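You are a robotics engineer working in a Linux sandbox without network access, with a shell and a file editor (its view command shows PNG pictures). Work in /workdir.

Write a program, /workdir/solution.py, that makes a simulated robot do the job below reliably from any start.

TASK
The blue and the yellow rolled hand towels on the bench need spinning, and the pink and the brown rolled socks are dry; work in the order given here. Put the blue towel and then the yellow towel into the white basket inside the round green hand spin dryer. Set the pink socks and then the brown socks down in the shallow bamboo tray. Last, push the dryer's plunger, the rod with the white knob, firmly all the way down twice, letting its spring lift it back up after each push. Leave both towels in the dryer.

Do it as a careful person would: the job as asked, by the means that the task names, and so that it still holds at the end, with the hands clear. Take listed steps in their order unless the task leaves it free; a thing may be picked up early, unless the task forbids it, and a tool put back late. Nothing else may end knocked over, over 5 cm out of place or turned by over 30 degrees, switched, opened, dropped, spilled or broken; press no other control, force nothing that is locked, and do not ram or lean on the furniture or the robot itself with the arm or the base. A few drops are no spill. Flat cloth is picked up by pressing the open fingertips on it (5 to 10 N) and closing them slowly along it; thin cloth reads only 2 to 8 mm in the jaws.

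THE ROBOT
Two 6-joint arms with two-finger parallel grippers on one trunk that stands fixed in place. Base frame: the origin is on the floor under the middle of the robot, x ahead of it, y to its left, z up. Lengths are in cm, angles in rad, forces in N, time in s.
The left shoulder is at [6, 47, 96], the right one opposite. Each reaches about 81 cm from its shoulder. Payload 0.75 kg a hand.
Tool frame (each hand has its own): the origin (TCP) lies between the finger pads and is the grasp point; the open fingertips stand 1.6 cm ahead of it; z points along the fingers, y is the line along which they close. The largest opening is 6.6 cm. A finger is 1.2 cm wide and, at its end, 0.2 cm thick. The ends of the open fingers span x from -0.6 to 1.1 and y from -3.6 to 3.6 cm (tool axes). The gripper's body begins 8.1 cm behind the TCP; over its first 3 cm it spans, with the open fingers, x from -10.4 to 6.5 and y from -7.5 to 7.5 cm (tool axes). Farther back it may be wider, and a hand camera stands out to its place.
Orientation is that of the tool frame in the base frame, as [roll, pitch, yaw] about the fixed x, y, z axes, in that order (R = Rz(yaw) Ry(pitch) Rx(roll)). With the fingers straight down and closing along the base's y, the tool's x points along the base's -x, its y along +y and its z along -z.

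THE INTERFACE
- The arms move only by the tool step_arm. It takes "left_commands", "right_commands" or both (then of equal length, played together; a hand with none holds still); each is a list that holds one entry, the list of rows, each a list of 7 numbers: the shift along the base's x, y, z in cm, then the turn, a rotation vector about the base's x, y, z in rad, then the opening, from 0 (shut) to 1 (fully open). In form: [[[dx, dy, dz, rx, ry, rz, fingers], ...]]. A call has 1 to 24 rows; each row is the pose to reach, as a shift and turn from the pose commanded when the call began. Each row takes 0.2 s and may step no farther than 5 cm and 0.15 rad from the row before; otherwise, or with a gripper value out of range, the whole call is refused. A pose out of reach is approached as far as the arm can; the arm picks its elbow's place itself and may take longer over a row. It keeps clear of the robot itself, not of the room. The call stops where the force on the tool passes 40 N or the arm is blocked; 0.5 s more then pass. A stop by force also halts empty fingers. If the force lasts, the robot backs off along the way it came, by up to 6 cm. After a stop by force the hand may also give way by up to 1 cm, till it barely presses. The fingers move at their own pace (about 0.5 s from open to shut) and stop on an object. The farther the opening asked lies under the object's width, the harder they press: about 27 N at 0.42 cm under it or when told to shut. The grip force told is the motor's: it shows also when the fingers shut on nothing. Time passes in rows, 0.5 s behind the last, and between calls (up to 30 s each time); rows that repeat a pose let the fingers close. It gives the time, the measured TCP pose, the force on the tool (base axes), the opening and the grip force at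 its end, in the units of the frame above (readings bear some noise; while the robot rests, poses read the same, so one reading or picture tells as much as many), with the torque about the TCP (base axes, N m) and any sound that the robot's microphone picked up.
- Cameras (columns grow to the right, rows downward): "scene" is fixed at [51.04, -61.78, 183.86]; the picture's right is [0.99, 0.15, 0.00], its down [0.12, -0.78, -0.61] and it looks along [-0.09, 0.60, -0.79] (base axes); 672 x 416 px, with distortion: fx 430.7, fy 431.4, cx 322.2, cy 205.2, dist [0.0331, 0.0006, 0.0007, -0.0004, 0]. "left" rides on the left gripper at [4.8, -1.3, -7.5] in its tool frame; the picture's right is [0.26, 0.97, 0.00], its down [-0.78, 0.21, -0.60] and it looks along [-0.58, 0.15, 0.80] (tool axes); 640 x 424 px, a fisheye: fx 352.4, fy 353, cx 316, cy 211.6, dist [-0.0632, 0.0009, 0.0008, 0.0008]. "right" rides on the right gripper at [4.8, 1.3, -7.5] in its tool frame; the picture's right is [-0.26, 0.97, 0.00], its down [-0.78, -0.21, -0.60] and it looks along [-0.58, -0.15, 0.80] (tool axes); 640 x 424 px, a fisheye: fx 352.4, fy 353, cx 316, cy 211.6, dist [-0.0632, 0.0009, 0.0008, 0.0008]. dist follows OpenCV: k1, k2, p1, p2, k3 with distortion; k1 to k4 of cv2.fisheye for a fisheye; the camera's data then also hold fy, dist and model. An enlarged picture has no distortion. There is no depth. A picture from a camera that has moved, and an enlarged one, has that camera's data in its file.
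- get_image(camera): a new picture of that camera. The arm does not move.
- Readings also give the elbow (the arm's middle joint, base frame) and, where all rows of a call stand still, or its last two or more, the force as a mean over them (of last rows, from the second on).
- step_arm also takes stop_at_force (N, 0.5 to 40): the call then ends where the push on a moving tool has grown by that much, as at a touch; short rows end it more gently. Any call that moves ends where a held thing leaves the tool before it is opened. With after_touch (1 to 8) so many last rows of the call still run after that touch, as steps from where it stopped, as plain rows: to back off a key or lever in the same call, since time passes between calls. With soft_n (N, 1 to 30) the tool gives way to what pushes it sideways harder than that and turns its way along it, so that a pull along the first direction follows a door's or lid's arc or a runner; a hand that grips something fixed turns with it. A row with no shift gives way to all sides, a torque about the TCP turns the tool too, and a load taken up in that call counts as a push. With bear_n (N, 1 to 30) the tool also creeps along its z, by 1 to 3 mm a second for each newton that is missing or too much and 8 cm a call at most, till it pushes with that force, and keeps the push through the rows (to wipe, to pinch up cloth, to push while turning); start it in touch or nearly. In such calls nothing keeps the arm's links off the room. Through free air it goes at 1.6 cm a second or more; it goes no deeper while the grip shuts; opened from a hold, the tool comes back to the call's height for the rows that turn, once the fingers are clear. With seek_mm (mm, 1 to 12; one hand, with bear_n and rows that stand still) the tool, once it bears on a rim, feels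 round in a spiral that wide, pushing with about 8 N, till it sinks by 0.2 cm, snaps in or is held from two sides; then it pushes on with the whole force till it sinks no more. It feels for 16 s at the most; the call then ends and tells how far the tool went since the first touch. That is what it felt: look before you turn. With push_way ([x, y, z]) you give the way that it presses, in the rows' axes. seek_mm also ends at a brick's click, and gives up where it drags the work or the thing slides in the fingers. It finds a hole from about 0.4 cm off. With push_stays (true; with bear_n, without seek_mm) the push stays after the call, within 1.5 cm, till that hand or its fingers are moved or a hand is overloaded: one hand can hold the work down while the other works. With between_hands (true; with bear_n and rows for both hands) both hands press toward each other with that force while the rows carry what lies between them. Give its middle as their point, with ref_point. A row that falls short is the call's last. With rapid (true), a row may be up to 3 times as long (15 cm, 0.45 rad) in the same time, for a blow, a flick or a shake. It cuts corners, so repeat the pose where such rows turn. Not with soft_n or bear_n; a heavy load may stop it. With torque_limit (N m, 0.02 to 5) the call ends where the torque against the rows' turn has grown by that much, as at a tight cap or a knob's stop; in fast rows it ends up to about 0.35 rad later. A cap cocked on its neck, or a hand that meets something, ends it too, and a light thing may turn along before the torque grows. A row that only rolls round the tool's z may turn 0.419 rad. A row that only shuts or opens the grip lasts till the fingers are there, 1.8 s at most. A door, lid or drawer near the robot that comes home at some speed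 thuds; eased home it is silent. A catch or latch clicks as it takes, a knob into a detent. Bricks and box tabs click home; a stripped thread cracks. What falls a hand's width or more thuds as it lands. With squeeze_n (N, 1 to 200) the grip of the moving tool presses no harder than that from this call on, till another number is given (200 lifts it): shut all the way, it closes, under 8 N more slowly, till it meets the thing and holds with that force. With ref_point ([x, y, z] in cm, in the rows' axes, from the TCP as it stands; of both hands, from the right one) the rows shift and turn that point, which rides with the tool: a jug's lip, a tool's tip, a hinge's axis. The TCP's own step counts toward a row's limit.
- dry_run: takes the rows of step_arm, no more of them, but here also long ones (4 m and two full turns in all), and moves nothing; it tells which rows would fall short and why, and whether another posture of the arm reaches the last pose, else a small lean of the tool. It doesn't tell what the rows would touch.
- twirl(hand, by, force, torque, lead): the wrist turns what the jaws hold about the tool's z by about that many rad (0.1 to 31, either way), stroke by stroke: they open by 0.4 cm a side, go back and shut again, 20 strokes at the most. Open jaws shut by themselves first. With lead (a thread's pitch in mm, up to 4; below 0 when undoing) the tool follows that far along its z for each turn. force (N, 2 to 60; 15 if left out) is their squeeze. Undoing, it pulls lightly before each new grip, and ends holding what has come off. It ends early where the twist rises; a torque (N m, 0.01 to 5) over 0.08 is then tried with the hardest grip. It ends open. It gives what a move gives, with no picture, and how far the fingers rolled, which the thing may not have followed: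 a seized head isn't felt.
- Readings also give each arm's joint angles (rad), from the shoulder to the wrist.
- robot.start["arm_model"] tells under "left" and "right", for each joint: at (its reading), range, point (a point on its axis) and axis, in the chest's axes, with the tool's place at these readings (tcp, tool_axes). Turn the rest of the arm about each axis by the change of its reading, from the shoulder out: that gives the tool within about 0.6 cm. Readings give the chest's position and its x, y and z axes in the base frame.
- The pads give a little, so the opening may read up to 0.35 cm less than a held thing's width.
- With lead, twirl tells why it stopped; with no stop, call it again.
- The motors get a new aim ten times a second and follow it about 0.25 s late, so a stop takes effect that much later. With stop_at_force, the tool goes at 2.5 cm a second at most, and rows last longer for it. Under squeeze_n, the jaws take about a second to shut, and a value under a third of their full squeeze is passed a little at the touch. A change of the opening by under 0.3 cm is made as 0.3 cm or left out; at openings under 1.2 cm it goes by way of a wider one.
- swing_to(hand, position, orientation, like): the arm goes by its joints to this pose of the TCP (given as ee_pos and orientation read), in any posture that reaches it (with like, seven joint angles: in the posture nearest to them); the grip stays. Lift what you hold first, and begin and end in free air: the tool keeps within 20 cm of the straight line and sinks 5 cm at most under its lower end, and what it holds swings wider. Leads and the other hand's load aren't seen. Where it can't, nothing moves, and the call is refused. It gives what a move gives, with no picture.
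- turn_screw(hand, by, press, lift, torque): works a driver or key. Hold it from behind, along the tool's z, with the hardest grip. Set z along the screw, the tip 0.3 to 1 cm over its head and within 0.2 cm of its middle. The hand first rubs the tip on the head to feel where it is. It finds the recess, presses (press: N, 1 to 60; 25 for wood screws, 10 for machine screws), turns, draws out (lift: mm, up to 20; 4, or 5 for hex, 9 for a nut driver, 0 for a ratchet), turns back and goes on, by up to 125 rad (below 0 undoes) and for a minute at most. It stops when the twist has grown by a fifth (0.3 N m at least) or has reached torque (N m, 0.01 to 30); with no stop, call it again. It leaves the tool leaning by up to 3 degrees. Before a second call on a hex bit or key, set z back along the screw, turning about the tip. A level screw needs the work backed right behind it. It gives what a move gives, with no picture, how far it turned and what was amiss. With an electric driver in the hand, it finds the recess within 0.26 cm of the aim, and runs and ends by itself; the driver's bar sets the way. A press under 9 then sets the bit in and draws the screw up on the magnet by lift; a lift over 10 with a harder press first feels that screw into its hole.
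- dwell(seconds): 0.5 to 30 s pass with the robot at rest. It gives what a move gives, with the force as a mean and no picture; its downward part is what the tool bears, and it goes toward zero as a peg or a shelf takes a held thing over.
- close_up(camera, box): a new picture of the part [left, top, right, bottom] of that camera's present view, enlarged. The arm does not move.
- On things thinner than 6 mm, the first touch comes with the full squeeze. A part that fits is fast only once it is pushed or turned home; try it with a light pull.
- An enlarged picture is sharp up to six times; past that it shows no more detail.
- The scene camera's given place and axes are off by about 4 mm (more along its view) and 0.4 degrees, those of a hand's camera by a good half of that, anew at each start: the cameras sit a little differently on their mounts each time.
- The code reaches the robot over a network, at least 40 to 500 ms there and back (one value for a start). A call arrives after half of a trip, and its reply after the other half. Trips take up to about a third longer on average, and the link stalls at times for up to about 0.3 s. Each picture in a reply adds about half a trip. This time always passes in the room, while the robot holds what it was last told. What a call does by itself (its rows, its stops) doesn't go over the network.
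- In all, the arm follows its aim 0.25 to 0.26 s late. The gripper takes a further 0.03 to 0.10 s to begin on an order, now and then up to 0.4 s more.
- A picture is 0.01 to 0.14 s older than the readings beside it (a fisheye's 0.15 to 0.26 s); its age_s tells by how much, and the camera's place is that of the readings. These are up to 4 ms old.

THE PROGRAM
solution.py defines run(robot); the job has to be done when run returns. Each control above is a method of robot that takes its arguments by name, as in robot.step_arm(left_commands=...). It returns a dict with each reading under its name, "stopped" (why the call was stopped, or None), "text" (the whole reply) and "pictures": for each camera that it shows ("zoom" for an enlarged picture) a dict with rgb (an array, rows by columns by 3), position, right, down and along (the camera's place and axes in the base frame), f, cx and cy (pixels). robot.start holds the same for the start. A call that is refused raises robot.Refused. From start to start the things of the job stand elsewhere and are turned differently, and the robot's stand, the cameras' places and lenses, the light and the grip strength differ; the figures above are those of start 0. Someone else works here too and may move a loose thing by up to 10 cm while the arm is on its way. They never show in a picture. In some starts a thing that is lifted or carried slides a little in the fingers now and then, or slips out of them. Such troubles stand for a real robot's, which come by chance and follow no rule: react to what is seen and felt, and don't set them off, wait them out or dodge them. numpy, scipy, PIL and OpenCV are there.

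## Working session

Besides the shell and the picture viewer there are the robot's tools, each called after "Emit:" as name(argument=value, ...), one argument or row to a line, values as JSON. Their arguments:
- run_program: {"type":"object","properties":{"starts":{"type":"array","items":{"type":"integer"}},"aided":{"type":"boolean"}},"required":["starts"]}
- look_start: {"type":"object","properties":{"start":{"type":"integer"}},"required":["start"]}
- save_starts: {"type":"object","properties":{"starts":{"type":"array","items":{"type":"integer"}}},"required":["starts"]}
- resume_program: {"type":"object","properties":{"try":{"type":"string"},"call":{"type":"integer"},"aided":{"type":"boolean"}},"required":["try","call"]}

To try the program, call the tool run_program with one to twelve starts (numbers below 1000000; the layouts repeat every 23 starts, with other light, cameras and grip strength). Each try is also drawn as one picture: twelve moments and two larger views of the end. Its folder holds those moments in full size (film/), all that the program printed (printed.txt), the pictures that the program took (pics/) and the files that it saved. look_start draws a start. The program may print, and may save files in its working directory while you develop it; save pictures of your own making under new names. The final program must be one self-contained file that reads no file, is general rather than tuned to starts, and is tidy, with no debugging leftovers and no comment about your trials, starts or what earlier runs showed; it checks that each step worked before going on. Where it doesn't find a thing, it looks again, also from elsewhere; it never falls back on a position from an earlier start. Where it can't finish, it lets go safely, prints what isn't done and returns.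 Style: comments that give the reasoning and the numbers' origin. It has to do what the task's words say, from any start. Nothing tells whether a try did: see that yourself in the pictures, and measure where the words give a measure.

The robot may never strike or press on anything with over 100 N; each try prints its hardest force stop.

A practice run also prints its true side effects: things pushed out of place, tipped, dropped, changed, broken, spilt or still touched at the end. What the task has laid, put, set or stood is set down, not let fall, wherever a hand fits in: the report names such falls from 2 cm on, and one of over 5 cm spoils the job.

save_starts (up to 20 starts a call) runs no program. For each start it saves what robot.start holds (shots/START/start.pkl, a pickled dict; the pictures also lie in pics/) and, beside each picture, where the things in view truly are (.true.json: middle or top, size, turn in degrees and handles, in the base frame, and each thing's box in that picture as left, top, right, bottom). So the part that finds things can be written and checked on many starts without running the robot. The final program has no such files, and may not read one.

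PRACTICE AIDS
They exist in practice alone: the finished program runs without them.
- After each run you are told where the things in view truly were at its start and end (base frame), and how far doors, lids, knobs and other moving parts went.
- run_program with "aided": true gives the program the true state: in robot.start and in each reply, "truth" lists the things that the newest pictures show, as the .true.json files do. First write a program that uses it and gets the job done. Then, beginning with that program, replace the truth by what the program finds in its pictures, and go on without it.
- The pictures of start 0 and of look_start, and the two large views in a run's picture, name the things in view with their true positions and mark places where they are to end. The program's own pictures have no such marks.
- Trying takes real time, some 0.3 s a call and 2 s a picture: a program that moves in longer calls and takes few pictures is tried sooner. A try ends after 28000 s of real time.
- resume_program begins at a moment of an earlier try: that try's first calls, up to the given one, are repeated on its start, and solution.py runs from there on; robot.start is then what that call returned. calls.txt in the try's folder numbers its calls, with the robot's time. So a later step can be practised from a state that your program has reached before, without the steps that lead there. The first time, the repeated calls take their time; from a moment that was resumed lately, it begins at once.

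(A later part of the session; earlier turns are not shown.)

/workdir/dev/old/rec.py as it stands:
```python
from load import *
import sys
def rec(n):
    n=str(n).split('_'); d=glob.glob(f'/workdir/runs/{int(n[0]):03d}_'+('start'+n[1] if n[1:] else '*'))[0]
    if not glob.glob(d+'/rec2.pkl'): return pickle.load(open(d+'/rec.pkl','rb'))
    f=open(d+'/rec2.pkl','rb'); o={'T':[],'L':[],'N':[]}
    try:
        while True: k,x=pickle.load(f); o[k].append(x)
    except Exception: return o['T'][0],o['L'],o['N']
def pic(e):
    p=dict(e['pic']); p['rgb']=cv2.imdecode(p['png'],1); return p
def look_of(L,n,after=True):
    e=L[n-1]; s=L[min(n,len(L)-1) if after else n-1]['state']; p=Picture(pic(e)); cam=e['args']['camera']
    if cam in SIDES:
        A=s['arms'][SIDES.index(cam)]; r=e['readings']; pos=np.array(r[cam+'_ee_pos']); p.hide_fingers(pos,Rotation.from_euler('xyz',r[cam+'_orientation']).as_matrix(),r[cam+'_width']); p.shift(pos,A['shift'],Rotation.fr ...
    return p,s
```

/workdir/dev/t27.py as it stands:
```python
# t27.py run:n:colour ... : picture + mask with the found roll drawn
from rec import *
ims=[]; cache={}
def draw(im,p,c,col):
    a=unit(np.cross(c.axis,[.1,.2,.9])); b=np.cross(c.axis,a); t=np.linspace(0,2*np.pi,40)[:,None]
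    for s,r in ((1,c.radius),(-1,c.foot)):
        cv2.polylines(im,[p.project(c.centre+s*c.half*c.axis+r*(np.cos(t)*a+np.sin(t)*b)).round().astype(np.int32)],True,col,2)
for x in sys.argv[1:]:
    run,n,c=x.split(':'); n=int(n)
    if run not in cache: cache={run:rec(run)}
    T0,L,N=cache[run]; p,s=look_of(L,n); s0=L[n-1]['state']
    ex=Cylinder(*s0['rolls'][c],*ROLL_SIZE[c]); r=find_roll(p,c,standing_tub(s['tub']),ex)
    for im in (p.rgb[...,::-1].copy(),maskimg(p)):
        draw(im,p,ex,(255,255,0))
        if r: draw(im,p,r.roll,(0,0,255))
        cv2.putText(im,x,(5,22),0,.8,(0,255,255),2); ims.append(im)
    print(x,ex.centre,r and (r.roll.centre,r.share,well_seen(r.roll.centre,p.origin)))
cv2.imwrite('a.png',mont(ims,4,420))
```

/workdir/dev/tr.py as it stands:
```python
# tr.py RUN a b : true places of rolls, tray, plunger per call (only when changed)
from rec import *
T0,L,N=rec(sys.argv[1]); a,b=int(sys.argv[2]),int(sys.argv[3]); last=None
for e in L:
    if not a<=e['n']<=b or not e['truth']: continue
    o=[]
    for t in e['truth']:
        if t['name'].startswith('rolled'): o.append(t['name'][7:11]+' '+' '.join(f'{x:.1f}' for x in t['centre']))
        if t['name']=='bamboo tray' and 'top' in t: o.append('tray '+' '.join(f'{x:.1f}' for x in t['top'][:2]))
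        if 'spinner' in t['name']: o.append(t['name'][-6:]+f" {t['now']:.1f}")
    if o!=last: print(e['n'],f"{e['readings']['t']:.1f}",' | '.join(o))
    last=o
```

Emit:
run_program(
  starts=[35,54,60,61,64,65,50,51,66,53],
  aided=true,
)

```text
start 35: the program ran to its end; ended at 293 s after 140 calls; force stops 1, the hardest at 40 N; side effects: none; picture: runs/015_start35/film.png
truly, at the start (base frame, cm): rolled hand towel middle [38.6, 6.9, 87.1], turned -144.0 degrees; hand spin dryer middle [40.5, -21.3, 95.0], turned -90.0 degrees; rolled hand towel middle [58.5, 6.7, 87.1], turned -46.0 degrees; rolled sock pair middle [37.8, 19.1, 87.7], turned 92.0 degrees; bamboo tray top [52.0, 25.0, 85.4], turned -90.0 degrees; rolled sock pair middle [36.1, 29.1, 87.7], turned 68.0 degrees; spinner plunger middle [40.5, -36.5, 105.5], slid to -0.0 (shut 0.0, open 7.0); hand spinner basket middle [40.5, -20.0, 94.7], turned to -0.0 degrees (shut 0.0, open 360.0); bamboo tray middle [52.0, 25.0, 85.9], turned -90.0 degrees
truly, at the end (base frame, cm): rolled hand towel middle [36.6, -15.9, 92.1]; hand spin dryer middle [40.5, -21.3, 95.0], turned -90.0 degrees; rolled hand towel middle [41.5, -25.2, 92.1]; rolled sock pair middle [51.0, 20.9, 88.3]; bamboo tray top [52.0, 25.0, 85.4], turned -90.0 degrees; rolled sock pair middle [52.4, 28.1, 88.3]; spinner plunger middle [40.5, -36.5, 105.5], slid to -0.0 (shut 0.0, open 7.0); hand spinner basket middle [40.5, -20.0, 94.7], turned to 34494.5 degrees (shut 0.0, open 360.0); bamboo tray middle [52.0, 25.0, 85.9], turned -90.0 degrees
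truly, parts that move: spinner plunger slides from 0 (shut) to 70 (open) mm: -0 at the start, -0 to 70 on the way, -0 at the end; hand spinner basket turns from 0 (shut) to 360 (open) degrees: -0 at the start, -1.1 to 34494.5 on the way, 34494.5 at the end; hot towel cabinet switch turns from -10 (shut) to 10 (open) degrees: -10 at the start, -10 to -10 on the way, -10 at the end; ultrasonic cleaner start button slides from 0 (shut) to 3 (open) mm: -0 at the start, -0 to -0 on the way, -0 at the end; hot towel cabinet door turns from 0 (shut) to 100 (open) degrees: 0 at the start, 0 to 0 on the way, 0 at the end; ultrasonic cleaner lid turns from 0 (shut) to 105 (open) degrees: -0 at the start, -0 to -0 on the way, -0 at the end
[9] deliver blue: the blue roll is no longer there
[140] Done.

start 54: the program ran to its end; ended at 258 s after 133 calls; force stops 2, the hardest at 40 N; side effects: none; picture: runs/015_start54/film.png
truly, at the start (base frame, cm): rolled hand towel middle [33.9, 4.2, 87.1], turned -77.0 degrees; hand spin dryer middle [40.5, -21.3, 95.0], turned -90.0 degrees; rolled hand towel middle [52.0, 6.0, 87.1], turned -159.0 degrees; rolled sock pair middle [33.9, 14.4, 87.7], turned -94.0 degrees; bamboo tray top [52.0, 25.0, 85.4], turned -90.0 degrees; rolled sock pair middle [38.6, 24.6, 87.7], turned -20.0 degrees; spinner plunger middle [40.5, -36.5, 105.5], slid to -0.0 (shut 0.0, open 7.0); hand spinner basket middle [40.5, -20.0, 94.7], turned to -0.0 degrees (shut 0.0, open 360.0); bamboo tray middle [52.0, 25.0, 85.9], turned -90.0 degrees
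truly, at the end (base frame, cm): rolled hand towel middle [39.9, -25.1, 92.1]; hand spin dryer middle [40.5, -21.3, 95.0], turned -90.0 degrees; rolled hand towel middle [41.0, -14.6, 92.1]; rolled sock pair middle [52.6, 28.2, 88.3]; bamboo tray top [52.0, 25.0, 85.4], turned -90.0 degrees; rolled sock pair middle [52.2, 20.4, 88.3]; spinner plunger middle [40.5, -36.5, 105.5], slid to -0.0 (shut 0.0, open 7.0); hand spinner basket middle [40.5, -20.0, 94.7], turned to 32355.7 degrees (shut 0.0, open 360.0); bamboo tray middle [52.0, 25.0, 85.9], turned -90.0 degrees
truly, parts that move: spinner plunger slides from 0 (shut) to 70 (open) mm: -0 at the start, -0 to 70 on the way, -0 at the end; hand spinner basket turns from 0 (shut) to 360 (open) degrees: -0 at the start, -0.4 to 32355.7 on the way, 32355.7 at the end; ultrasonic cleaner start button slides from 0 (shut) to 3 (open) mm: -0 at the start, -0 to -0 on the way, -0 at the end; hot towel cabinet door turns from 0 (shut) to 100 (open) degrees: 0 at the start, 0 to 0 on the way, 0 at the end; hot towel cabinet switch turns from -10 (shut) to 10 (open) degrees: -10 at the start, -10 to -10 on the way, -10 at the end; ultrasonic cleaner lid turns from 0 (shut) to 105 (open) degrees: -0 at the start, -0 to -0 on the way, -0 at the end
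[66] deliver pink: the pink roll lies otherwise than planned
[133] Done.

start 60: the program ran to its end; ended at 227 s after 114 calls; force stops 0; side effects: none; picture: runs/015_start60/film.png
truly, at the start (base frame, cm): rolled hand towel middle [37.7, -11.0, 87.1], turned -55.0 degrees; hand spin dryer middle [45.5, -36.3, 95.0], turned -90.0 degrees; rolled hand towel middle [54.5, -7.7, 87.1], turned 93.0 degrees; rolled sock pair middle [37.5, 4.7, 87.7], turned -62.0 degrees; bamboo tray top [57.0, 10.0, 85.4], turned -90.0 degrees; rolled sock pair middle [42.7, 17.3, 87.7], turned 162.0 degrees; spinner plunger middle [45.5, -51.5, 105.5], slid to -0.0 (shut 0.0, open 7.0); hand spinner basket middle [45.5, -35.0, 94.7], turned to -0.0 degrees (shut 0.0, open 360.0)
truly, at the end (base frame, cm): rolled hand towel middle [48.0, -39.7, 92.1]; hand spin dryer middle [45.5, -36.3, 95.0], turned -90.0 degrees; rolled hand towel middle [42.2, -30.4, 92.2]; rolled sock pair middle [57.3, 4.9, 88.2]; rolled sock pair middle [56.9, 12.0, 88.3]; spinner plunger middle [45.5, -51.5, 105.5], slid to -0.0 (shut 0.0, open 7.0); hand spinner basket middle [45.5, -35.0, 94.7], turned to 33408.0 degrees (shut 0.0, open 360.0)
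truly, parts that move: spinner plunger slides from 0 (shut) to 70 (open) mm: -0 at the start, -0 to 70 on the way, -0 at the end; hand spinner basket turns from 0 (shut) to 360 (open) degrees: -0 at the start, -0 to 33408 on the way, 33408 at the end; ultrasonic cleaner start button slides from 0 (shut) to 3 (open) mm: -0 at the start, -0 to -0 on the way, -0 at the end; hot towel cabinet switch turns from -10 (shut) to 10 (open) degrees: -10 at the start, -10 to -10 on the way, -10 at the end; hot towel cabinet door turns from 0 (shut) to 100 (open) degrees: 0 at the start, 0 to 0 on the way, 0 at the end
[114] Done.

start 61: the program ran to its end; ended at 244 s after 121 calls; force stops 0; side effects: none; picture: runs/015_start61/film.png
truly, at the start (base frame, cm): rolled hand towel middle [43.2, -9.5, 87.1], turned -116.0 degrees; hand spin dryer middle [40.5, -36.3, 95.0], turned -90.0 degrees; rolled hand towel middle [58.0, -7.1, 87.1], turned -103.0 degrees; rolled sock pair middle [37.0, 11.2, 87.7], turned -156.0 degrees; bamboo tray top [52.0, 10.0, 85.4], turned -90.0 degrees; rolled sock pair middle [43.0, 25.8, 87.7], turned -88.0 degrees; spinner plunger middle [40.5, -51.5, 105.5], slid to -0.0 (shut 0.0, open 7.0); hand spinner basket middle [40.5, -35.0, 94.7], turned to -0.0 degrees (shut 0.0, open 360.0)
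truly, at the end (base frame, cm): rolled hand towel middle [42.3, -40.4, 92.1]; hand spin dryer middle [40.5, -36.3, 95.0], turned -90.0 degrees; rolled hand towel middle [40.8, -29.8, 92.1]; rolled sock pair middle [51.3, 13.7, 88.3]; bamboo tray top [52.0, 10.0, 85.4], turned -90.0 degrees; rolled sock pair middle [51.4, 5.5, 88.3]; spinner plunger middle [40.5, -51.5, 105.5], slid to -0.0 (shut 0.0, open 7.0); hand spinner basket middle [40.5, -35.0, 94.7], turned to 32381.2 degrees (shut 0.0, open 360.0)
truly, parts that move: spinner plunger slides from 0 (shut) to 70 (open) mm: -0 at the start, -0 to 70 on the way, -0 at the end; hand spinner basket turns from 0 (shut) to 360 (open) degrees: -0 at the start, -0.5 to 32381.2 on the way, 32381.2 at the end; hot towel cabinet switch turns from -10 (shut) to 10 (open) degrees: -10 at the start, -10 to -10 on the way, -10 at the end; hot towel cabinet door turns from 0 (shut) to 100 (open) degrees: 0 at the start, 0 to 0 on the way, 0 at the end; ultrasonic cleaner start button slides from 0 (shut) to 3 (open) mm: -0 at the start, -0 to -0 on the way, -0 at the end; ultrasonic cleaner lid turns from 0 (shut) to 105 (open) degrees: -0 at the start, -0 to -0 on the way, -0 at the end
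[9] deliver blue: the blue roll lies otherwise than planned
[121] Done.

start 64: the program ran to its end; ended at 297 s after 133 calls; force stops 0; side effects: none; picture: runs/015_start64/film.png
truly, at the start (base frame, cm): rolled hand towel middle [38.7, 11.5, 87.1], turned -173.0 degrees; hand spin dryer middle [45.5, -16.3, 95.0], turned -90.0 degrees; rolled hand towel middle [49.6, 11.1, 87.1], turned -78.0 degrees; rolled sock pair middle [44.5, 26.4, 87.7], turned 7.0 degrees; bamboo tray top [57.0, 30.0, 85.4], turned -90.0 degrees; rolled sock pair middle [35.6, 38.0, 87.7], turned -17.0 degrees; spinner plunger middle [45.5, -31.5, 105.5], slid to -0.0 (shut 0.0, open 7.0); hand spinner basket middle [45.5, -15.0, 94.7], turned to -0.0 degrees (shut 0.0, open 360.0); bamboo tray middle [57.0, 30.0, 85.9], turned -90.0 degrees; wristwatch middle [45.0, -75.0, 85.5], turned 0.0 degrees
truly, at the end (base frame, cm): rolled hand towel middle [40.8, -17.2, 92.1]; hand spin dryer middle [45.5, -16.3, 95.0], turned -90.0 degrees; rolled hand towel middle [50.6, -12.5, 92.1]; rolled sock pair middle [57.4, 34.0, 88.3]; bamboo tray top [57.0, 30.0, 85.4], turned -90.0 degrees; rolled sock pair middle [57.2, 27.3, 88.3]; spinner plunger middle [45.5, -31.5, 105.5], slid to -0.0 (shut 0.0, open 7.0); hand spinner basket middle [45.5, -15.0, 94.7], turned to 36295.1 degrees (shut 0.0, open 360.0); wristwatch middle [45.0, -75.0, 85.5], turned 0.0 degrees; bamboo tray middle [57.0, 30.0, 85.9], turned -90.0 degrees
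truly, parts that move: spinner plunger slides from 0 (shut) to 70 (open) mm: -0 at the start, -0 to 70 on the way, -0 at the end; hand spinner basket turns from 0 (shut) to 360 (open) degrees: -0 at the start, -2.7 to 36295.1 on the way, 36295.1 at the end; ultrasonic cleaner start button slides from 0 (shut) to 3 (open) mm: -0 at the start, -0 to -0 on the way, -0 at the end; hot towel cabinet switch turns from -10 (shut) to 10 (open) degrees: -10 at the start, -10 to -10 on the way, -10 at the end; hot towel cabinet door turns from 0 (shut) to 100 (open) degrees: 0 at the start, 0 to 0 on the way, 0 at the end
[133] Done.

start 65: the program ran to its end; ended at 284 s after 135 calls; force stops 0; side effects: none; picture: runs/015_start65/film.png
truly, at the start (base frame, cm): rolled hand towel middle [44.1, 8.2, 87.1], turned -71.0 degrees; hand spin dryer middle [45.5, -16.3, 95.0], turned -90.0 degrees; rolled hand towel middle [60.8, 11.8, 87.1], turned -108.0 degrees; rolled sock pair middle [42.4, 21.0, 87.7], turned 140.0 degrees; bamboo tray top [57.0, 30.0, 85.4], turned -90.0 degrees; rolled sock pair middle [36.9, 41.3, 87.7], turned 109.0 degrees; spinner plunger middle [45.5, -31.5, 105.5], slid to -0.0 (shut 0.0, open 7.0); hand spinner basket middle [45.5, -15.0, 94.7], turned to -0.0 degrees (shut 0.0, open 360.0); bamboo tray middle [57.0, 30.0, 85.9], turned -90.0 degrees; wristwatch middle [45.0, -75.0, 85.5], turned 0.0 degrees
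truly, at the end (base frame, cm): rolled hand towel middle [45.7, -9.3, 92.1]; hand spin dryer middle [45.5, -16.3, 95.0], turned -90.0 degrees; rolled hand towel middle [45.3, -20.7, 92.1]; rolled sock pair middle [56.8, 26.7, 88.3]; bamboo tray top [57.0, 30.0, 85.4], turned -90.0 degrees; rolled sock pair middle [57.8, 34.1, 88.3]; spinner plunger middle [45.5, -31.5, 105.5], slid to -0.0 (shut 0.0, open 7.0); hand spinner basket middle [45.5, -15.0, 94.7], turned to 33657.3 degrees (shut 0.0, open 360.0); wristwatch middle [45.0, -75.0, 85.5], turned 0.0 degrees; bamboo tray middle [57.0, 30.0, 85.9], turned -90.0 degrees
truly, parts that move: spinner plunger slides from 0 (shut) to 70 (open) mm: -0 at the start, -0 to 70 on the way, -0 at the end; hand spinner basket turns from 0 (shut) to 360 (open) degrees: -0 at the start, -0 to 33657.3 on the way, 33657.3 at the end; hot towel cabinet door turns from 0 (shut) to 100 (open) degrees: 0 at the start, 0 to 0 on the way, 0 at the end; hot towel cabinet switch turns from -10 (shut) to 10 (open) degrees: -10 at the start, -10 to -10 on the way, -10 at the end; ultrasonic cleaner start button slides from 0 (shut) to 3 (open) mm: -0 at the start, -0 to -0 on the way, -0 at the end; ultrasonic cleaner lid turns from 0 (shut) to 105 (open) degrees: -0 at the start, -0 to -0 on the way, -0 at the end
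[30] deliver yellow: the yellow roll is no longer there
[135] Done.

start 50: the program ran to its end; ended at 265 s after 130 calls; force stops 2, the hardest at 40 N; side effects: none; picture: runs/015_start50/film.png
truly, at the start (base frame, cm): rolled hand towel middle [36.9, 6.8, 87.1], turned 110.0 degrees; hand spin dryer middle [40.5, -21.3, 95.0], turned -90.0 degrees; rolled hand towel middle [59.3, 6.6, 87.1], turned 63.0 degrees; rolled sock pair middle [32.2, 17.3, 87.7], turned -39.0 degrees; bamboo tray top [52.0, 25.0, 85.4], turned -90.0 degrees; rolled sock pair middle [34.2, 37.7, 87.7], turned 124.0 degrees; spinner plunger middle [40.5, -36.5, 105.5], slid to -0.0 (shut 0.0, open 7.0); hand spinner basket middle [40.5, -20.0, 94.7], turned to -0.0 degrees (shut 0.0, open 360.0); bamboo tray middle [52.0, 25.0, 85.9], turned -90.0 degrees
truly, at the end (base frame, cm): rolled hand towel middle [36.6, -23.8, 92.1]; hand spin dryer middle [40.5, -21.3, 95.0], turned -90.0 degrees; rolled hand towel middle [44.7, -16.2, 92.2]; rolled sock pair middle [52.8, 29.7, 88.3]; bamboo tray top [52.0, 25.0, 85.4], turned -90.0 degrees; rolled sock pair middle [52.0, 22.9, 88.2]; spinner plunger middle [40.5, -36.5, 105.5], slid to -0.0 (shut 0.0, open 7.0); hand spinner basket middle [40.5, -20.0, 94.7], turned to 31344.1 degrees (shut 0.0, open 360.0); bamboo tray middle [52.0, 25.0, 85.9], turned -90.0 degrees
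truly, parts that move: spinner plunger slides from 0 (shut) to 70 (open) mm: -0 at the start, -0 to 70 on the way, -0 at the end; hand spinner basket turns from 0 (shut) to 360 (open) degrees: -0 at the start, -0.3 to 31344.1 on the way, 31344.1 at the end; hot towel cabinet switch turns from -10 (shut) to 10 (open) degrees: -10 at the start, -10 to -10 on the way, -10 at the end; ultrasonic cleaner start button slides from 0 (shut) to 3 (open) mm: -0 at the start, -0 to -0 on the way, -0 at the end; hot towel cabinet door turns from 0 (shut) to 100 (open) degrees: 0 at the start, 0 to 0 on the way, 0 at the end; ultrasonic cleaner lid turns from 0 (shut) to 105 (open) degrees: -0 at the start, -0 to -0 on the way, -0 at the end
[130] Done.

start 51: the program ran to its end; ended at 252 s after 132 calls; force stops 1, the hardest at 40 N; side effects: none; picture: runs/015_start51/film.png
truly, at the start (base frame, cm): rolled hand towel middle [38.0, -10.0, 87.1], turned 77.0 degrees; hand spin dryer middle [45.5, -36.3, 95.0], turned -90.0 degrees; rolled hand towel middle [65.1, -17.4, 87.1], turned 26.0 degrees; rolled sock pair middle [42.8, 6.3, 87.7], turned 161.0 degrees; bamboo tray top [57.0, 10.0, 85.4], turned -90.0 degrees; rolled sock pair middle [35.1, 20.7, 87.7], turned 90.0 degrees; spinner plunger middle [45.5, -51.5, 105.5], slid to -0.0 (shut 0.0, open 7.0); hand spinner basket middle [45.5, -35.0, 94.7], turned to -0.0 degrees (shut 0.0, open 360.0)
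truly, at the end (base frame, cm): rolled hand towel middle [42.8, -30.4, 92.1]; hand spin dryer middle [45.5, -36.3, 95.0], turned -90.0 degrees; rolled hand towel middle [50.9, -36.3, 92.1]; rolled sock pair middle [57.9, 13.3, 88.3]; bamboo tray top [57.0, 10.0, 85.4], turned -90.0 degrees; rolled sock pair middle [58.7, 5.6, 88.3]; spinner plunger middle [45.5, -51.5, 105.5], slid to -0.0 (shut 0.0, open 7.0); hand spinner basket middle [45.5, -35.0, 94.7], turned to 34707.9 degrees (shut 0.0, open 360.0)
truly, parts that move: spinner plunger slides from 0 (shut) to 70 (open) mm: -0 at the start, -0 to 70 on the way, -0 at the end; hand spinner basket turns from 0 (shut) to 360 (open) degrees: -0 at the start, -5.9 to 34707.9 on the way, 34707.9 at the end; hot towel cabinet door turns from 0 (shut) to 100 (open) degrees: 0 at the start, 0 to 0 on the way, 0 at the end; hot towel cabinet switch turns from -10 (shut) to 10 (open) degrees: -10 at the start, -10 to -10 on the way, -10 at the end; ultrasonic cleaner start button slides from 0 (shut) to 3 (open) mm: -0 at the start, -0 to -0 on the way, -0 at the end; ultrasonic cleaner lid turns from 0 (shut) to 105 (open) degrees: -0 at the start, -0 to -0 on the way, -0 at the end
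[37] deliver yellow: stopped in row 1 (right hand): the held thing left the tool; the commanded pose is now the measured one
[39] the yellow roll isn't in the fingers
[132] Done.

start 66: the program ran to its end; ended at 185 s after 91 calls; force stops 0; side effects: none; picture: runs/015_start66/film.png
truly, at the start (base frame, cm): rolled hand towel middle [40.0, -13.0, 87.1], turned -90.0 degrees; hand spin dryer middle [43.4, -41.0, 95.0], turned 91.0 degrees; rolled hand towel middle [68.7, -14.6, 87.1], turned -2.0 degrees; rolled sock pair middle [37.7, -1.6, 87.7], turned 70.0 degrees; bamboo tray top [57.0, 10.0, 85.4], turned -90.0 degrees; rolled sock pair middle [44.8, 22.5, 87.7], turned -173.0 degrees; spinner plunger middle [43.2, -25.8, 105.5], slid to -0.0 (shut 0.0, open 7.0); hand spinner basket middle [43.4, -42.3, 94.7], turned to -0.0 degrees (shut 0.0, open 360.0)
truly, at the end (base frame, cm): rolled hand towel middle [43.5, -46.4, 92.1]; hand spin dryer middle [43.4, -41.0, 95.0], turned 91.0 degrees; rolled hand towel middle [68.7, -14.6, 87.1], turned -2.0 degrees; rolled sock pair middle [37.7, -1.6, 87.7], turned 70.0 degrees; bamboo tray top [57.0, 10.0, 85.4], turned -90.0 degrees; rolled sock pair middle [44.8, 22.5, 87.7], turned -173.0 degrees; spinner plunger middle [43.2, -25.8, 105.5], slid to -0.0 (shut 0.0, open 7.0); hand spinner basket middle [43.4, -42.3, 94.7], turned to 0.0 degrees (shut 0.0, open 360.0)
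truly, parts that move: spinner plunger slides from 0 (shut) to 70 (open) mm: -0 at the start, -0 to -0 on the way, -0 at the end; hand spinner basket turns from 0 (shut) to 360 (open) degrees: -0 at the start, -0 to -0 on the way, 0 at the end; ultrasonic cleaner start button slides from 0 (shut) to 3 (open) mm: -0 at the start, -0 to -0 on the way, -0 at the end; hot towel cabinet switch turns from -10 (shut) to 10 (open) degrees: -10 at the start, -10 to -10 on the way, -10 at the end; ultrasonic cleaner lid turns from 0 (shut) to 105 (open) degrees: -0 at the start, -0 to -0 on the way, -0 at the end; hot towel cabinet door turns from 0 (shut) to 100 (open) degrees: 0 at the start, 0 to 0 on the way, 0 at the end
[52] deliver yellow: the yellow roll is no longer there
[58] deliver yellow: the yellow roll is no longer there
[64] deliver yellow: the yellow roll is no longer there
[70] deliver yellow: the yellow roll is no longer there
[77] deliver yellow: the yellow roll is no longer there
[83] deliver yellow: the yellow roll is no longer there
[90] deliver yellow: the yellow roll is no longer there
[91] Not done: putting the yellow roll away, and all that follows it.

start 53: the program ran to its end; ended at 263 s after 130 calls; force stops 0; side effects: none; picture: runs/015_start53/film.png
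truly, at the start (base frame, cm): rolled hand towel middle [42.2, -0.1, 87.1], turned 135.0 degrees; hand spin dryer middle [45.5, -26.3, 95.0], turned -90.0 degrees; rolled hand towel middle [57.1, 4.4, 87.1], turned 82.0 degrees; rolled sock pair middle [38.0, 19.8, 87.7], turned -89.0 degrees; bamboo tray top [57.0, 20.0, 85.4], turned -90.0 degrees; rolled sock pair middle [37.5, 30.6, 87.7], turned -41.0 degrees; spinner plunger middle [45.5, -41.5, 105.5], slid to -0.0 (shut 0.0, open 7.0); hand spinner basket middle [45.5, -25.0, 94.7], turned to -0.0 degrees (shut 0.0, open 360.0)
truly, at the end (base frame, cm): rolled hand towel middle [46.9, -28.7, 92.1]; hand spin dryer middle [45.5, -26.3, 95.0], turned -90.0 degrees; rolled hand towel middle [42.6, -20.6, 92.1]; rolled sock pair middle [56.8, 23.9, 88.3]; bamboo tray top [57.0, 20.0, 85.4], turned -90.0 degrees; rolled sock pair middle [57.5, 15.0, 88.3]; spinner plunger middle [45.5, -41.5, 105.5], slid to -0.0 (shut 0.0, open 7.0); hand spinner basket middle [45.5, -25.0, 94.7], turned to 30333.8 degrees (shut 0.0, open 360.0)
truly, parts that move: spinner plunger slides from 0 (shut) to 70 (open) mm: -0 at the start, -0 to 70 on the way, -0 at the end; hand spinner basket turns from 0 (shut) to 360 (open) degrees: -0 at the start, -0 to 30333.8 on the way, 30333.8 at the end; hot towel cabinet switch turns from -10 (shut) to 10 (open) degrees: -10 at the start, -10 to -10 on the way, -10 at the end; ultrasonic cleaner start button slides from 0 (shut) to 3 (open) mm: -0 at the start, -0 to -0 on the way, -0 at the end; hot towel cabinet door turns from 0 (shut) to 100 (open) degrees: 0 at the start, 0 to 0 on the way, 0 at the end; ultrasonic cleaner lid turns from 0 (shut) to 105 (open) degrees: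 -0 at the start, -0 to -0 on the way, -0 at the end
[130] Done.
```

```bash
cd /workdir/dev; python3 r.py 15_66 22 66 p; python3 t27.py 15_66:52:yellow 15_66:58:yellow 15_66:64:yellow 15_66:51:yellow; python3 t26.py 15_66 yellow 52 58
```

```text
22 48s put_down/glance/scene_picture
23 48s put_down/look/hand_picture r shift -0.4 0.2 0.0 twist -1.0 0.5 1.0
      plan_release c1.4 -0.40 -3.15 -3.50 0.30 -0.22 -0.30 pos 42.2 -45.5 92.8
24 54s lay_down/travel_to/travel rx9 at 42.4 -45.4 97.0 w1.3 F 2 1 7
25 55s lay_down/settle_at/move_to rx4 at 42.2 -45.6 92.7 w1.3 F 2 1 7
26 57s put_down/lay_down/set_fingers rx1 at 42.1 -45.6 92.7 w5.2 F 2 -0 2
27 59s put_down/lay_down/move_to rx4 at 42.2 -45.4 96.7 w5.2 F 0 -2 -10
28 63s put_down/travel_to/travel rx6 at 42.2 -45.5 109.8 w5.2 F -13 -4 -9
      plan_view c1.7  pos 26.4 -40.0 112.9
29 65s travel/travel_to/travel rx6 at 26.4 -40.0 113.1 w6.6 F 9 4 6
30 65s inspect/look/hand_picture r shift -0.5 0.3 -0.1 twist -0.4 -0.7 -0.1 bl(48.6 -47.7)
31 65s locate/glance/scene_picture bl(43.4 -46.6)
      plan_view c6.3  pos 30.4 -21.6 106.1
      plan_view c2.0  pos 35.3 -58.3 112.3
32 70s travel/travel_to/travel rx9 at 35.4 -58.2 112.1 w6.6 F -12 10 -9
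33 70s inspect/look/hand_picture r shift -0.3 0.1 -0.1 twist -1.0 0.2 1.8 bl(43.5 -45.6)
      plan_view c6.1  pos 30.8 -20.7 106.4
      plan_view c2.6  pos 49.6 -54.3 113.8
34 76s travel/travel_to/travel rx20 at 49.7 -54.3 113.6 w6.6 F -20 4 -11
35 76s inspect/look/hand_picture r shift -0.4 0.1 -0.0 twist -1.0 0.2 1.1 ye(68.1 -14.5) bl(43.6 -44.6)
      plan_view c2.6  pos 43.8 -0.3 104.4
      plan_view c0.5  pos 53.4 -20.2 110.0
36 80s travel/travel_to/travel rx11 at 53.6 -20.4 109.7 w6.6 F 3 1 7
37 80s inspect/look/hand_picture r shift -0.0 0.2 -0.1 twist -0.9 -0.3 0.4
      plan_view c5.4  pos 31.4 -19.0 105.5
      plan_view c2.5  pos 33.6 -24.0 112.7
38 86s travel/travel_to/travel rx9 at 33.6 -24.2 112.9 w6.6 F 8 12 5
39 86s inspect/look/hand_picture r shift -0.4 0.5 -0.0 twist -1.3 0.9 1.1 pi(36.7 -2.1) bl(43.4 -47.7)
      plan_view c10.4  pos 26.5 -23.8 105.4
      plan_view c4.7  pos 43.2 -67.0 106.5
40 95s travel/travel_to/travel rx20 at 43.2 -67.0 106.5 w6.6 F -14 14 -8
41 95s inspect/look/hand_picture r shift -0.3 -0.1 0.1 twist -1.8 0.5 1.6
      plan_view c2.4  pos 27.3 7.0 105.6
      plan_view c1.4  pos 41.2 2.7 109.8
42 102s travel/travel_to/travel rx22 at 41.3 2.6 109.4 w6.6 F -14 -18 -8
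43 102s inspect/look/hand_picture r shift -0.3 -0.1 -0.2 twist 0.1 -0.7 1.3 ye(68.1 -14.7) pi(37.2 -1.6) br(44.2 22.2)
      plan_view c3.4  pos 52.3 -1.6 103.5
      plan_view c1.4  pos 53.0 -7.4 104.5
44 106s travel/travel_to/travel rx7 at 53.0 -7.4 104.6 w6.6 F -16 -20 -7
45 106s inspect/look/hand_picture r shift -0.2 0.2 -0.2 twist -0.8 0.7 1.5 ye(68.1 -14.7)
      plan_view c10.4  pos 26.4 -23.6 105.6
      plan_view c4.7  pos 49.5 -38.1 114.4
46 110s travel/travel_to/travel rx11 at 49.7 -37.8 114.2 w6.6 F 1 1 -9
47 110s inspect/look/hand_picture r shift -0.4 0.0 0.2 twist -0.3 1.0 1.0 ye(68.2 -14.5) bl(42.6 -46.7) unsure=
48 110s locate/glance/scene_picture
      plan_release c1015.2 -5.50 5.50 -0.84 -0.60 1.00 0.47 pos 37.4 -36.9 92.8
      plan_release c1.1 1.25 2.13 3.10 -0.22 -0.26 0.04 pos 44.0 -40.4 92.8
      plan_grasp c337.8 0.41 0.80 -4.75 1.00 0.92 pos 68.3 -9.8 88.5
      plan_grasp c333.8 0.45 -0.71 4.75 0.99 -0.97 pos 68.4 -9.7 88.5
      plan_grasp c20.3 0.45 0.80 0.72 1.00 0.58 pos 68.1 -15.2 88.5
      plan_grasp c29.6 0.45 -0.80 -1.60 0.73 -0.61 pos 68.3 -16.0 88.3
      plan_release c4.9 2.69 0.99 -0.16 0.11 0.12 0.01 pos 46.2 -41.7 93.6
      plan_rake c413.1 -0.59 1.30 -0.28 -3.50 1.02 1.33 10.00 
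      plan_rake c8.3 -0.22 1.24 0.17 -1.27 1.37 1.95 9.81 
49 121s travel/travel_to/travel rx15 at 56.6 -20.8 106.2 w6.6 F -1 -0 4
50 125s travel/travel_to/travel rx14 at 59.0 -10.6 92.8 w6.6 F 3 4 5
51 125s look_again/look/hand_picture r shift -0.6 0.3 0.0 twist -1.4 0.1 1.1 ye(68.5 -14.5)
52 125s look_again/look/hand_picture r shift -0.6 0.3 0.0 twist -1.4 0.1 1.1 unsure=ye
53 127s _run_code/recover/set_fingers lx1 at 29.2 47.7 116.2 w6.6 F 1 1 -0
54 128s _run_code/recover/set_fingers rx1 at 58.8 -10.3 92.4 w6.6 F 1 2 5
55 129s _run_code/recover/move_to rx1 at 58.8 -10.3 92.4 w6.6 F 0 2 5
56 129s locate/glance/scene_picture ye(68.1 -14.6) unsure=
      plan_release c1015.2 -5.50 5.50 -0.84 -0.60 1.00 0.57 pos 37.4 -36.9 92.8
      plan_release c1.1 1.03 2.28 3.11 -0.24 -0.25 0.57 pos 43.8 -40.2 92.8
      plan_grasp c336.6 0.37 0.80 -4.75 1.00 0.91 pos 68.1 -9.9 88.5
      plan_grasp c332.5 0.43 -0.71 4.75 1.00 -0.98 pos 68.2 -9.9 88.5
      plan_grasp c20.1 0.44 0.80 0.33 0.91 0.58 pos 68.1 -15.0 88.4
      plan_grasp c22.8 0.44 -0.80 -0.97 1.00 -0.61 pos 68.0 -15.6 88.5
      plan_release c5.7 2.70 0.97 -0.17 0.10 0.08 -0.27 pos 45.8 -41.6 93.5
      plan_release c0.5 0.21 2.43 -0.60 0.24 -0.43 0.03 pos 42.1 -39.7 93.6
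      plan_rake c409.2 -0.60 1.30 -0.31 -3.50 1.00 0.84 10.00 
      plan_rake c7.7 -0.24 1.19 -0.08 -1.06 1.06 1.84 10.00 
57 134s travel/travel_to/travel rx3 at 58.9 -10.7 92.8 w6.6 F 0 -2 -8
58 134s look_again/look/hand_picture r shift -0.5 0.3 0.0 twist -1.4 0.2 1.1 unsure=ye
59 135s _run_code/recover/set_fingers lx1 at 29.2 47.7 116.2 w6.6 F 2 0 0
60 136s _run_code/recover/set_fingers rx1 at 59.0 -10.8 92.8 w6.6 F 1 1 -8
61 137s _run_code/recover/move_to rx1 at 59.0 -10.8 93.0 w6.6 F 6 6 -7
62 137s locate/glance/scene_picture ye(68.0 -14.6) unsure=
      plan_release c1015.2 -5.50 5.50 2.30 0.60 -1.00 0.52 pos 37.4 -36.9 92.8
      plan_release c1.1 1.23 2.18 3.11 -0.23 -0.27 0.52 pos 44.0 -40.3 92.8
      plan_grasp c334.3 0.39 0.80 -4.75 1.00 0.91 pos 68.1 -9.8 88.5
      plan_grasp c331.1 0.42 -0.72 4.75 1.00 -0.97 pos 68.2 -9.8 88.5
      plan_grasp c32.8 -0.45 0.80 -3.79 0.82 -0.32 pos 68.2 -10.8 88.4
      plan_grasp c23.3 0.45 -0.79 -2.18 1.00 -0.68 pos 68.0 -16.8 88.5
      plan_release c0.4 1.49 1.96 -3.30 -0.26 -0.54 -0.28 pos 46.4 -41.1 93.6
      plan_rake c418.8 -0.60 1.30 -0.38 -3.50 1.02 0.52 8.80 
      plan_rake c7.8 -0.24 1.20 -0.16 -1.04 1.15 1.95 10.00 
63 142s travel/travel_to/travel rx1 at 58.7 -11.0 93.1 w6.6 F 17 19 -6
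64 142s look_again/look/hand_picture r shift -0.5 0.3 0.0 twist -1.4 0.2 1.1 unsure=ye
65 144s _run_code/recover/set_fingers lx1 at 29.2 47.7 116.2 w6.6 F 1 1 0
66 144s _run_code/recover/set_fingers rx1 at 58.7 -11.0 93.1 w6.6 F 14 17 -6
15_66:52:yellow [ 68.45 -14.53  87.1 ] (array([ 68.95, -14.66,  87.1 ]), np.float64(0.952755905511811), np.False_)
15_66:58:yellow [ 68.05 -14.63  87.1 ] (array([ 69.1 , -14.76,  87.1 ]), np.float64(0.9880952380952381), np.False_)
15_66:64:yellow [ 68.03 -14.56  87.1 ] (array([ 69.14, -14.79,  87.1 ]), np.float64(0.9738805970149254), np.False_)
15_66:51:yellow [ 68.2 -14.5  87.1] (array([ 68.81, -14.55,  87.1 ]), np.float64(0.9563492063492064), np.True_)
52 expected [ 68.45 -14.53  87.1 ] -91.56380055825306 cam [51.01 -6.28 90.65]
  blob 14586 area 56 rays 89
      [ 68.95 -14.66  -1.66] [0.95 0.03 0.   0.44] 0.04
      [ 68.96 -14.66   1.48] [0.96 0.03 0.   0.44] 0.04
      [ 69.14 -14.73   1.38] [0.96 0.03 0.   0.46] 0.04
      [ 68.96 -14.66   1.48] [0.96 0.03 0.   0.44] 0.04
      [ 68.96 -14.66   1.48] [0.96 0.03 0.   0.44] 0.04
  blob 128 area 9 rays 0
58 expected [ 68.05 -14.63  87.1 ] -91.12373242102444 cam [50.66 -7.56 91.12]
  blob 15477 area 55 rays 88
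      [ 69.1  -14.76  -1.56] [0.99 0.01 0.01 0.48] 0.04
      [ 69.11 -14.76   1.58] [0.99 0.01 0.01 0.48] 0.04
      [ 69.11 -14.76   1.58] [0.99 0.01 0.01 0.48] 0.04
      [ 69.11 -14.76   1.58] [0.99 0.01 0.01 0.48] 0.04
      [ 69.11 -14.76   1.58] [0.99 0.01 0.01 0.48] 0.04
  blob 255 area 57 rays 0
```

View /workdir/dev/a.png

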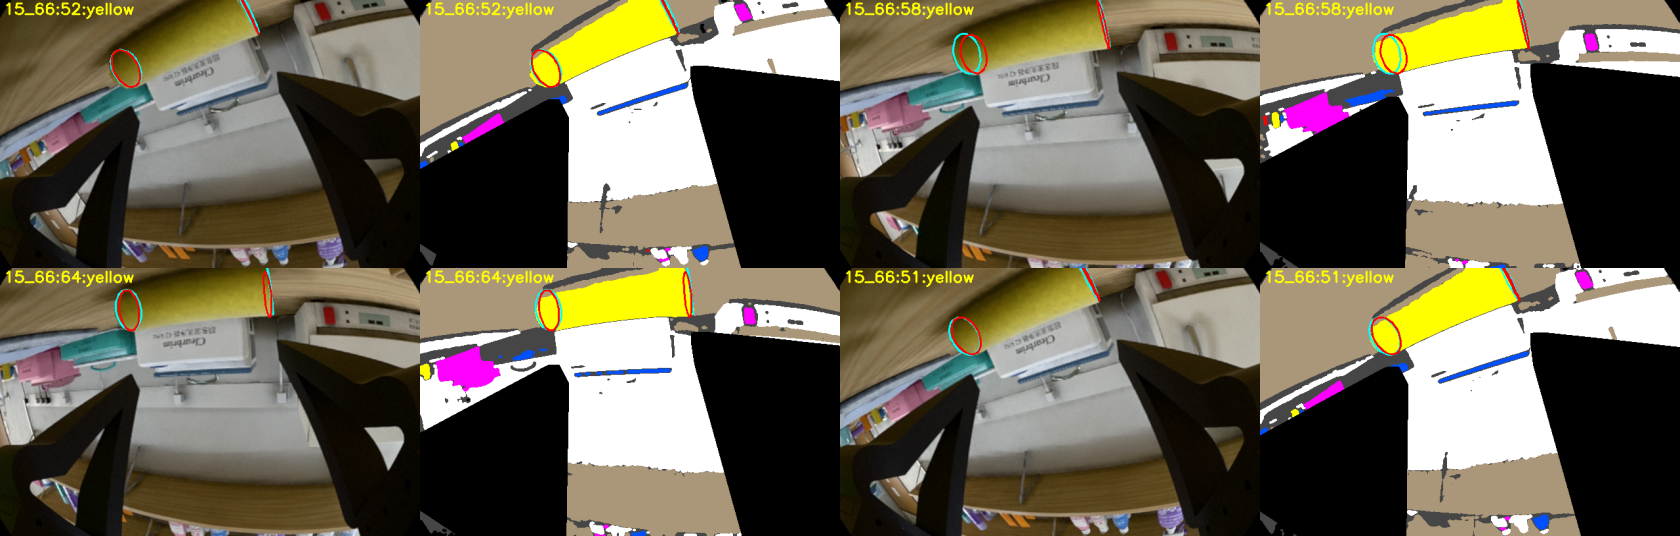

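```bash
cd /workdir/dev; python3 t27.py 15_66:30:blue 15_66:31:blue 15_66:33:blue 15_66:35:blue 15_66:39:blue 15_66:47:blue; python3 r.py 15_66 1 22 p | tail -32;  python3 tr.py 15_66 1 50 | cut -c1-150
```

```text
15_66:30:blue [ 42.4  -45.61  92.3 ] (array([ 42.41, -46.81,  92.3 ]), np.float64(0.43859649122807015), np.True_)
15_66:31:blue [ 48.63 -47.73  92.3 ] (array([ 43.39, -46.6 ,  92.3 ]), np.float64(0.5220883534136547), np.False_)
15_66:33:blue [ 43.39 -46.6   92.3 ] (array([ 44.05, -45.25,  92.3 ]), np.float64(0.34509803921568627), np.True_)
15_66:35:blue [ 43.53 -45.56  92.3 ] (array([ 43.61, -44.62,  92.3 ]), np.float64(0.49206349206349204), np.True_)
15_66:39:blue [ 43.6  -44.62  92.3 ] (array([ 43.38, -47.67,  92.3 ]), np.float64(0.5518672199170125), np.True_)
15_66:47:blue [ 43.41 -47.65  92.3 ] (array([ 42.64, -46.66,  92.3 ]), np.float64(0.9682539682539683), np.True_)
6 12s travel/travel_to/travel rx8 at 43.0 -39.9 115.2 w6.6 F -18 -8 -13
7 12s inspect/look/hand_picture r shift -0.4 0.1 -0.1 twist 0.0 0.7 1.5
      plan_view c0.8  pos 37.5 17.3 109.0
      plan_view c1.0  pos 35.8 2.9 109.0
8 16s travel/go_home/travel rx10 at 29.7 -46.8 115.7 w6.6 F 10 1 10
9 19s travel/travel_to/travel lx10 at 37.5 17.3 109.0 w6.6 F -15 12 -8
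10 19s inspect/look/hand_picture l shift -0.2 0.7 0.1 twist -1.3 0.4 1.5 pi(37.2 -1.7) bl(39.4 -13.0)
      plan_view c2.4  pos 52.9 -2.3 104.0
      plan_view c1.8  pos 56.9 -23.5 110.4
11 22s travel/go_home/travel lx10 at 29.7 47.6 116.1 w6.6 F 12 -0 8
12 25s travel/travel_to/travel rx12 at 56.8 -23.6 110.3 w6.6 F -22 -7 -9
13 25s inspect/look/hand_picture r shift 0.2 -0.1 -0.2 twist -1.4 -0.3 1.9 ye(68.2 -14.6) pi(36.6 -1.5) bl(39.2 -13.0) unsure=
      plan_release c1045.1 -5.50 5.50 2.12 0.57 -1.00 0.18 pos 37.4 -36.9 92.8
      plan_release c1.8 0.16 3.09 -3.00 -0.30 -0.23 0.31 pos 43.0 -39.4 92.8
      plan_grasp c2.3 -0.07 -0.29 -1.43 0.33 0.77 pos 37.8 -13.0 87.4
      plan_grasp c2.5 -0.12 0.21 1.20 0.36 -0.84 pos 38.0 -13.0 87.5
      plan_grasp c0.1 -0.01 -0.10 -0.30 0.21 0.20 pos 38.9 -13.0 87.3
      plan_grasp c0.1 -0.01 0.08 0.29 0.22 -0.24 pos 38.9 -13.0 87.3
      plan_release c2.3 -0.08 -3.11 3.27 0.29 -0.16 -0.29 pos 43.0 -45.5 92.8
      plan_release c1.4 0.13 3.22 -2.92 -0.31 -0.23 0.31 pos 42.7 -39.4 92.8
14 33s travel/travel_to/travel rx12 at 37.0 -12.2 95.6 w6.6 F 7 9 3
15 33s look_again/look/hand_picture r shift -0.2 0.6 -0.6 twist -1.6 -0.6 0.2 pi(36.5 -1.9) bl(39.1 -13.0)
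      plan_grasp c0.1 -0.02 0.08 0.27 0.22 -0.22 pos 38.9 -13.0 87.3
16 35s deliver/pick/move_to rx4 at 38.1 -12.8 91.2 w6.6 F 1 2 6
17 35s look_again/look/hand_picture r shift -0.3 0.5 -0.5 twist -1.9 -0.8 0.2 bl(39.2 -13.0)
      plan_grasp c0.1 -0.02 0.07 0.27 0.22 -0.22 pos 38.9 -13.0 87.3
18 38s pick/settle_at/move_to rx4 at 38.7 -13.0 87.4 w6.6 F 2 2 6
19 40s deliver/pick/set_fingers rx1 at 38.7 -13.1 87.0 w1.4 F -1 -0 4
20 42s deliver/pick/move_to rx6 at 37.1 -12.3 95.4 w1.3 F 1 -1 -9
      plan_release c1.4 -0.40 -3.15 -3.50 0.30 -0.22 -0.30 pos 42.2 -45.5 92.8
21 48s travel/travel_to/travel rx13 at 42.0 -45.3 109.8 w1.3 F 2 1 4
22 48s put_down/glance/scene_picture
1 0.0 hand 40.0 -13.0 87.1 | hand 68.7 -14.6 87.1 | sock 37.7 -1.6 87.7 | tray 57.0 10.0 | sock 44.8 22.5 87.7 | lunger -0.0 | basket -0.0
19 40.1 hand 40.0 -13.3 87.2 | hand 68.7 -14.6 87.1 | sock 37.7 -1.6 87.7 | tray 57.0 10.0 | sock 44.8 22.5 87.7 | lunger -0.0 | basket -0.0
20 41.9 hand 38.5 -12.6 95.6 | hand 68.7 -14.6 87.1 | sock 37.7 -1.6 87.7 | tray 57.0 10.0 | sock 44.8 22.5 87.7 | lunger -0.0 | basket -0.0
21 47.7 hand 43.3 -46.3 109.9 | hand 68.7 -14.6 87.1 | sock 37.7 -1.6 87.7 | tray 57.0 10.0 | sock 44.8 22.5 87.7 | lunger -0.0 | basket -0.0
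22 47.7 hand 43.3 -46.4 109.9 | hand 68.7 -14.6 87.1 | sock 37.7 -1.6 87.7 | tray 57.0 10.0 | sock 44.8 22.5 87.7 | lunger -0.0 | basket -0.0
23 47.7 hand 43.3 -46.4 109.8 | hand 68.7 -14.6 87.1 | sock 37.7 -1.6 87.7 | tray 57.0 10.0 | sock 44.8 22.5 87.7 | lunger -0.0 | basket -0.0
24 54.0 hand 44.0 -46.0 96.6 | hand 68.7 -14.6 87.1 | sock 37.7 -1.6 87.7 | tray 57.0 10.0 | sock 44.8 22.5 87.7 | lunger -0.0 | basket -0.0
25 55.4 hand 43.7 -46.1 92.3 | hand 68.7 -14.6 87.1 | sock 37.7 -1.6 87.7 | tray 57.0 10.0 | sock 44.8 22.5 87.7 | lunger -0.0 | basket -0.0
26 57.3 hand 43.5 -46.4 92.1 | hand 68.7 -14.6 87.1 | sock 37.7 -1.6 87.7 | tray 57.0 10.0 | sock 44.8 22.5 87.7 | lunger -0.0 | basket 0.0
42 102.5 hand 43.5 -46.4 92.1 | hand 68.7 -14.6 87.1 | sock 37.7 -1.6 87.7 | tray 57.0 10.0 | sock 44.8 22.5 87.7 | lunger -0.0
44 105.9 hand 43.5 -46.4 92.1 | hand 68.7 -14.6 87.1 | sock 37.7 -1.6 87.7 | tray 57.0 10.0 | sock 44.8 22.5 87.7 | lunger -0.0 | basket 0.0
```

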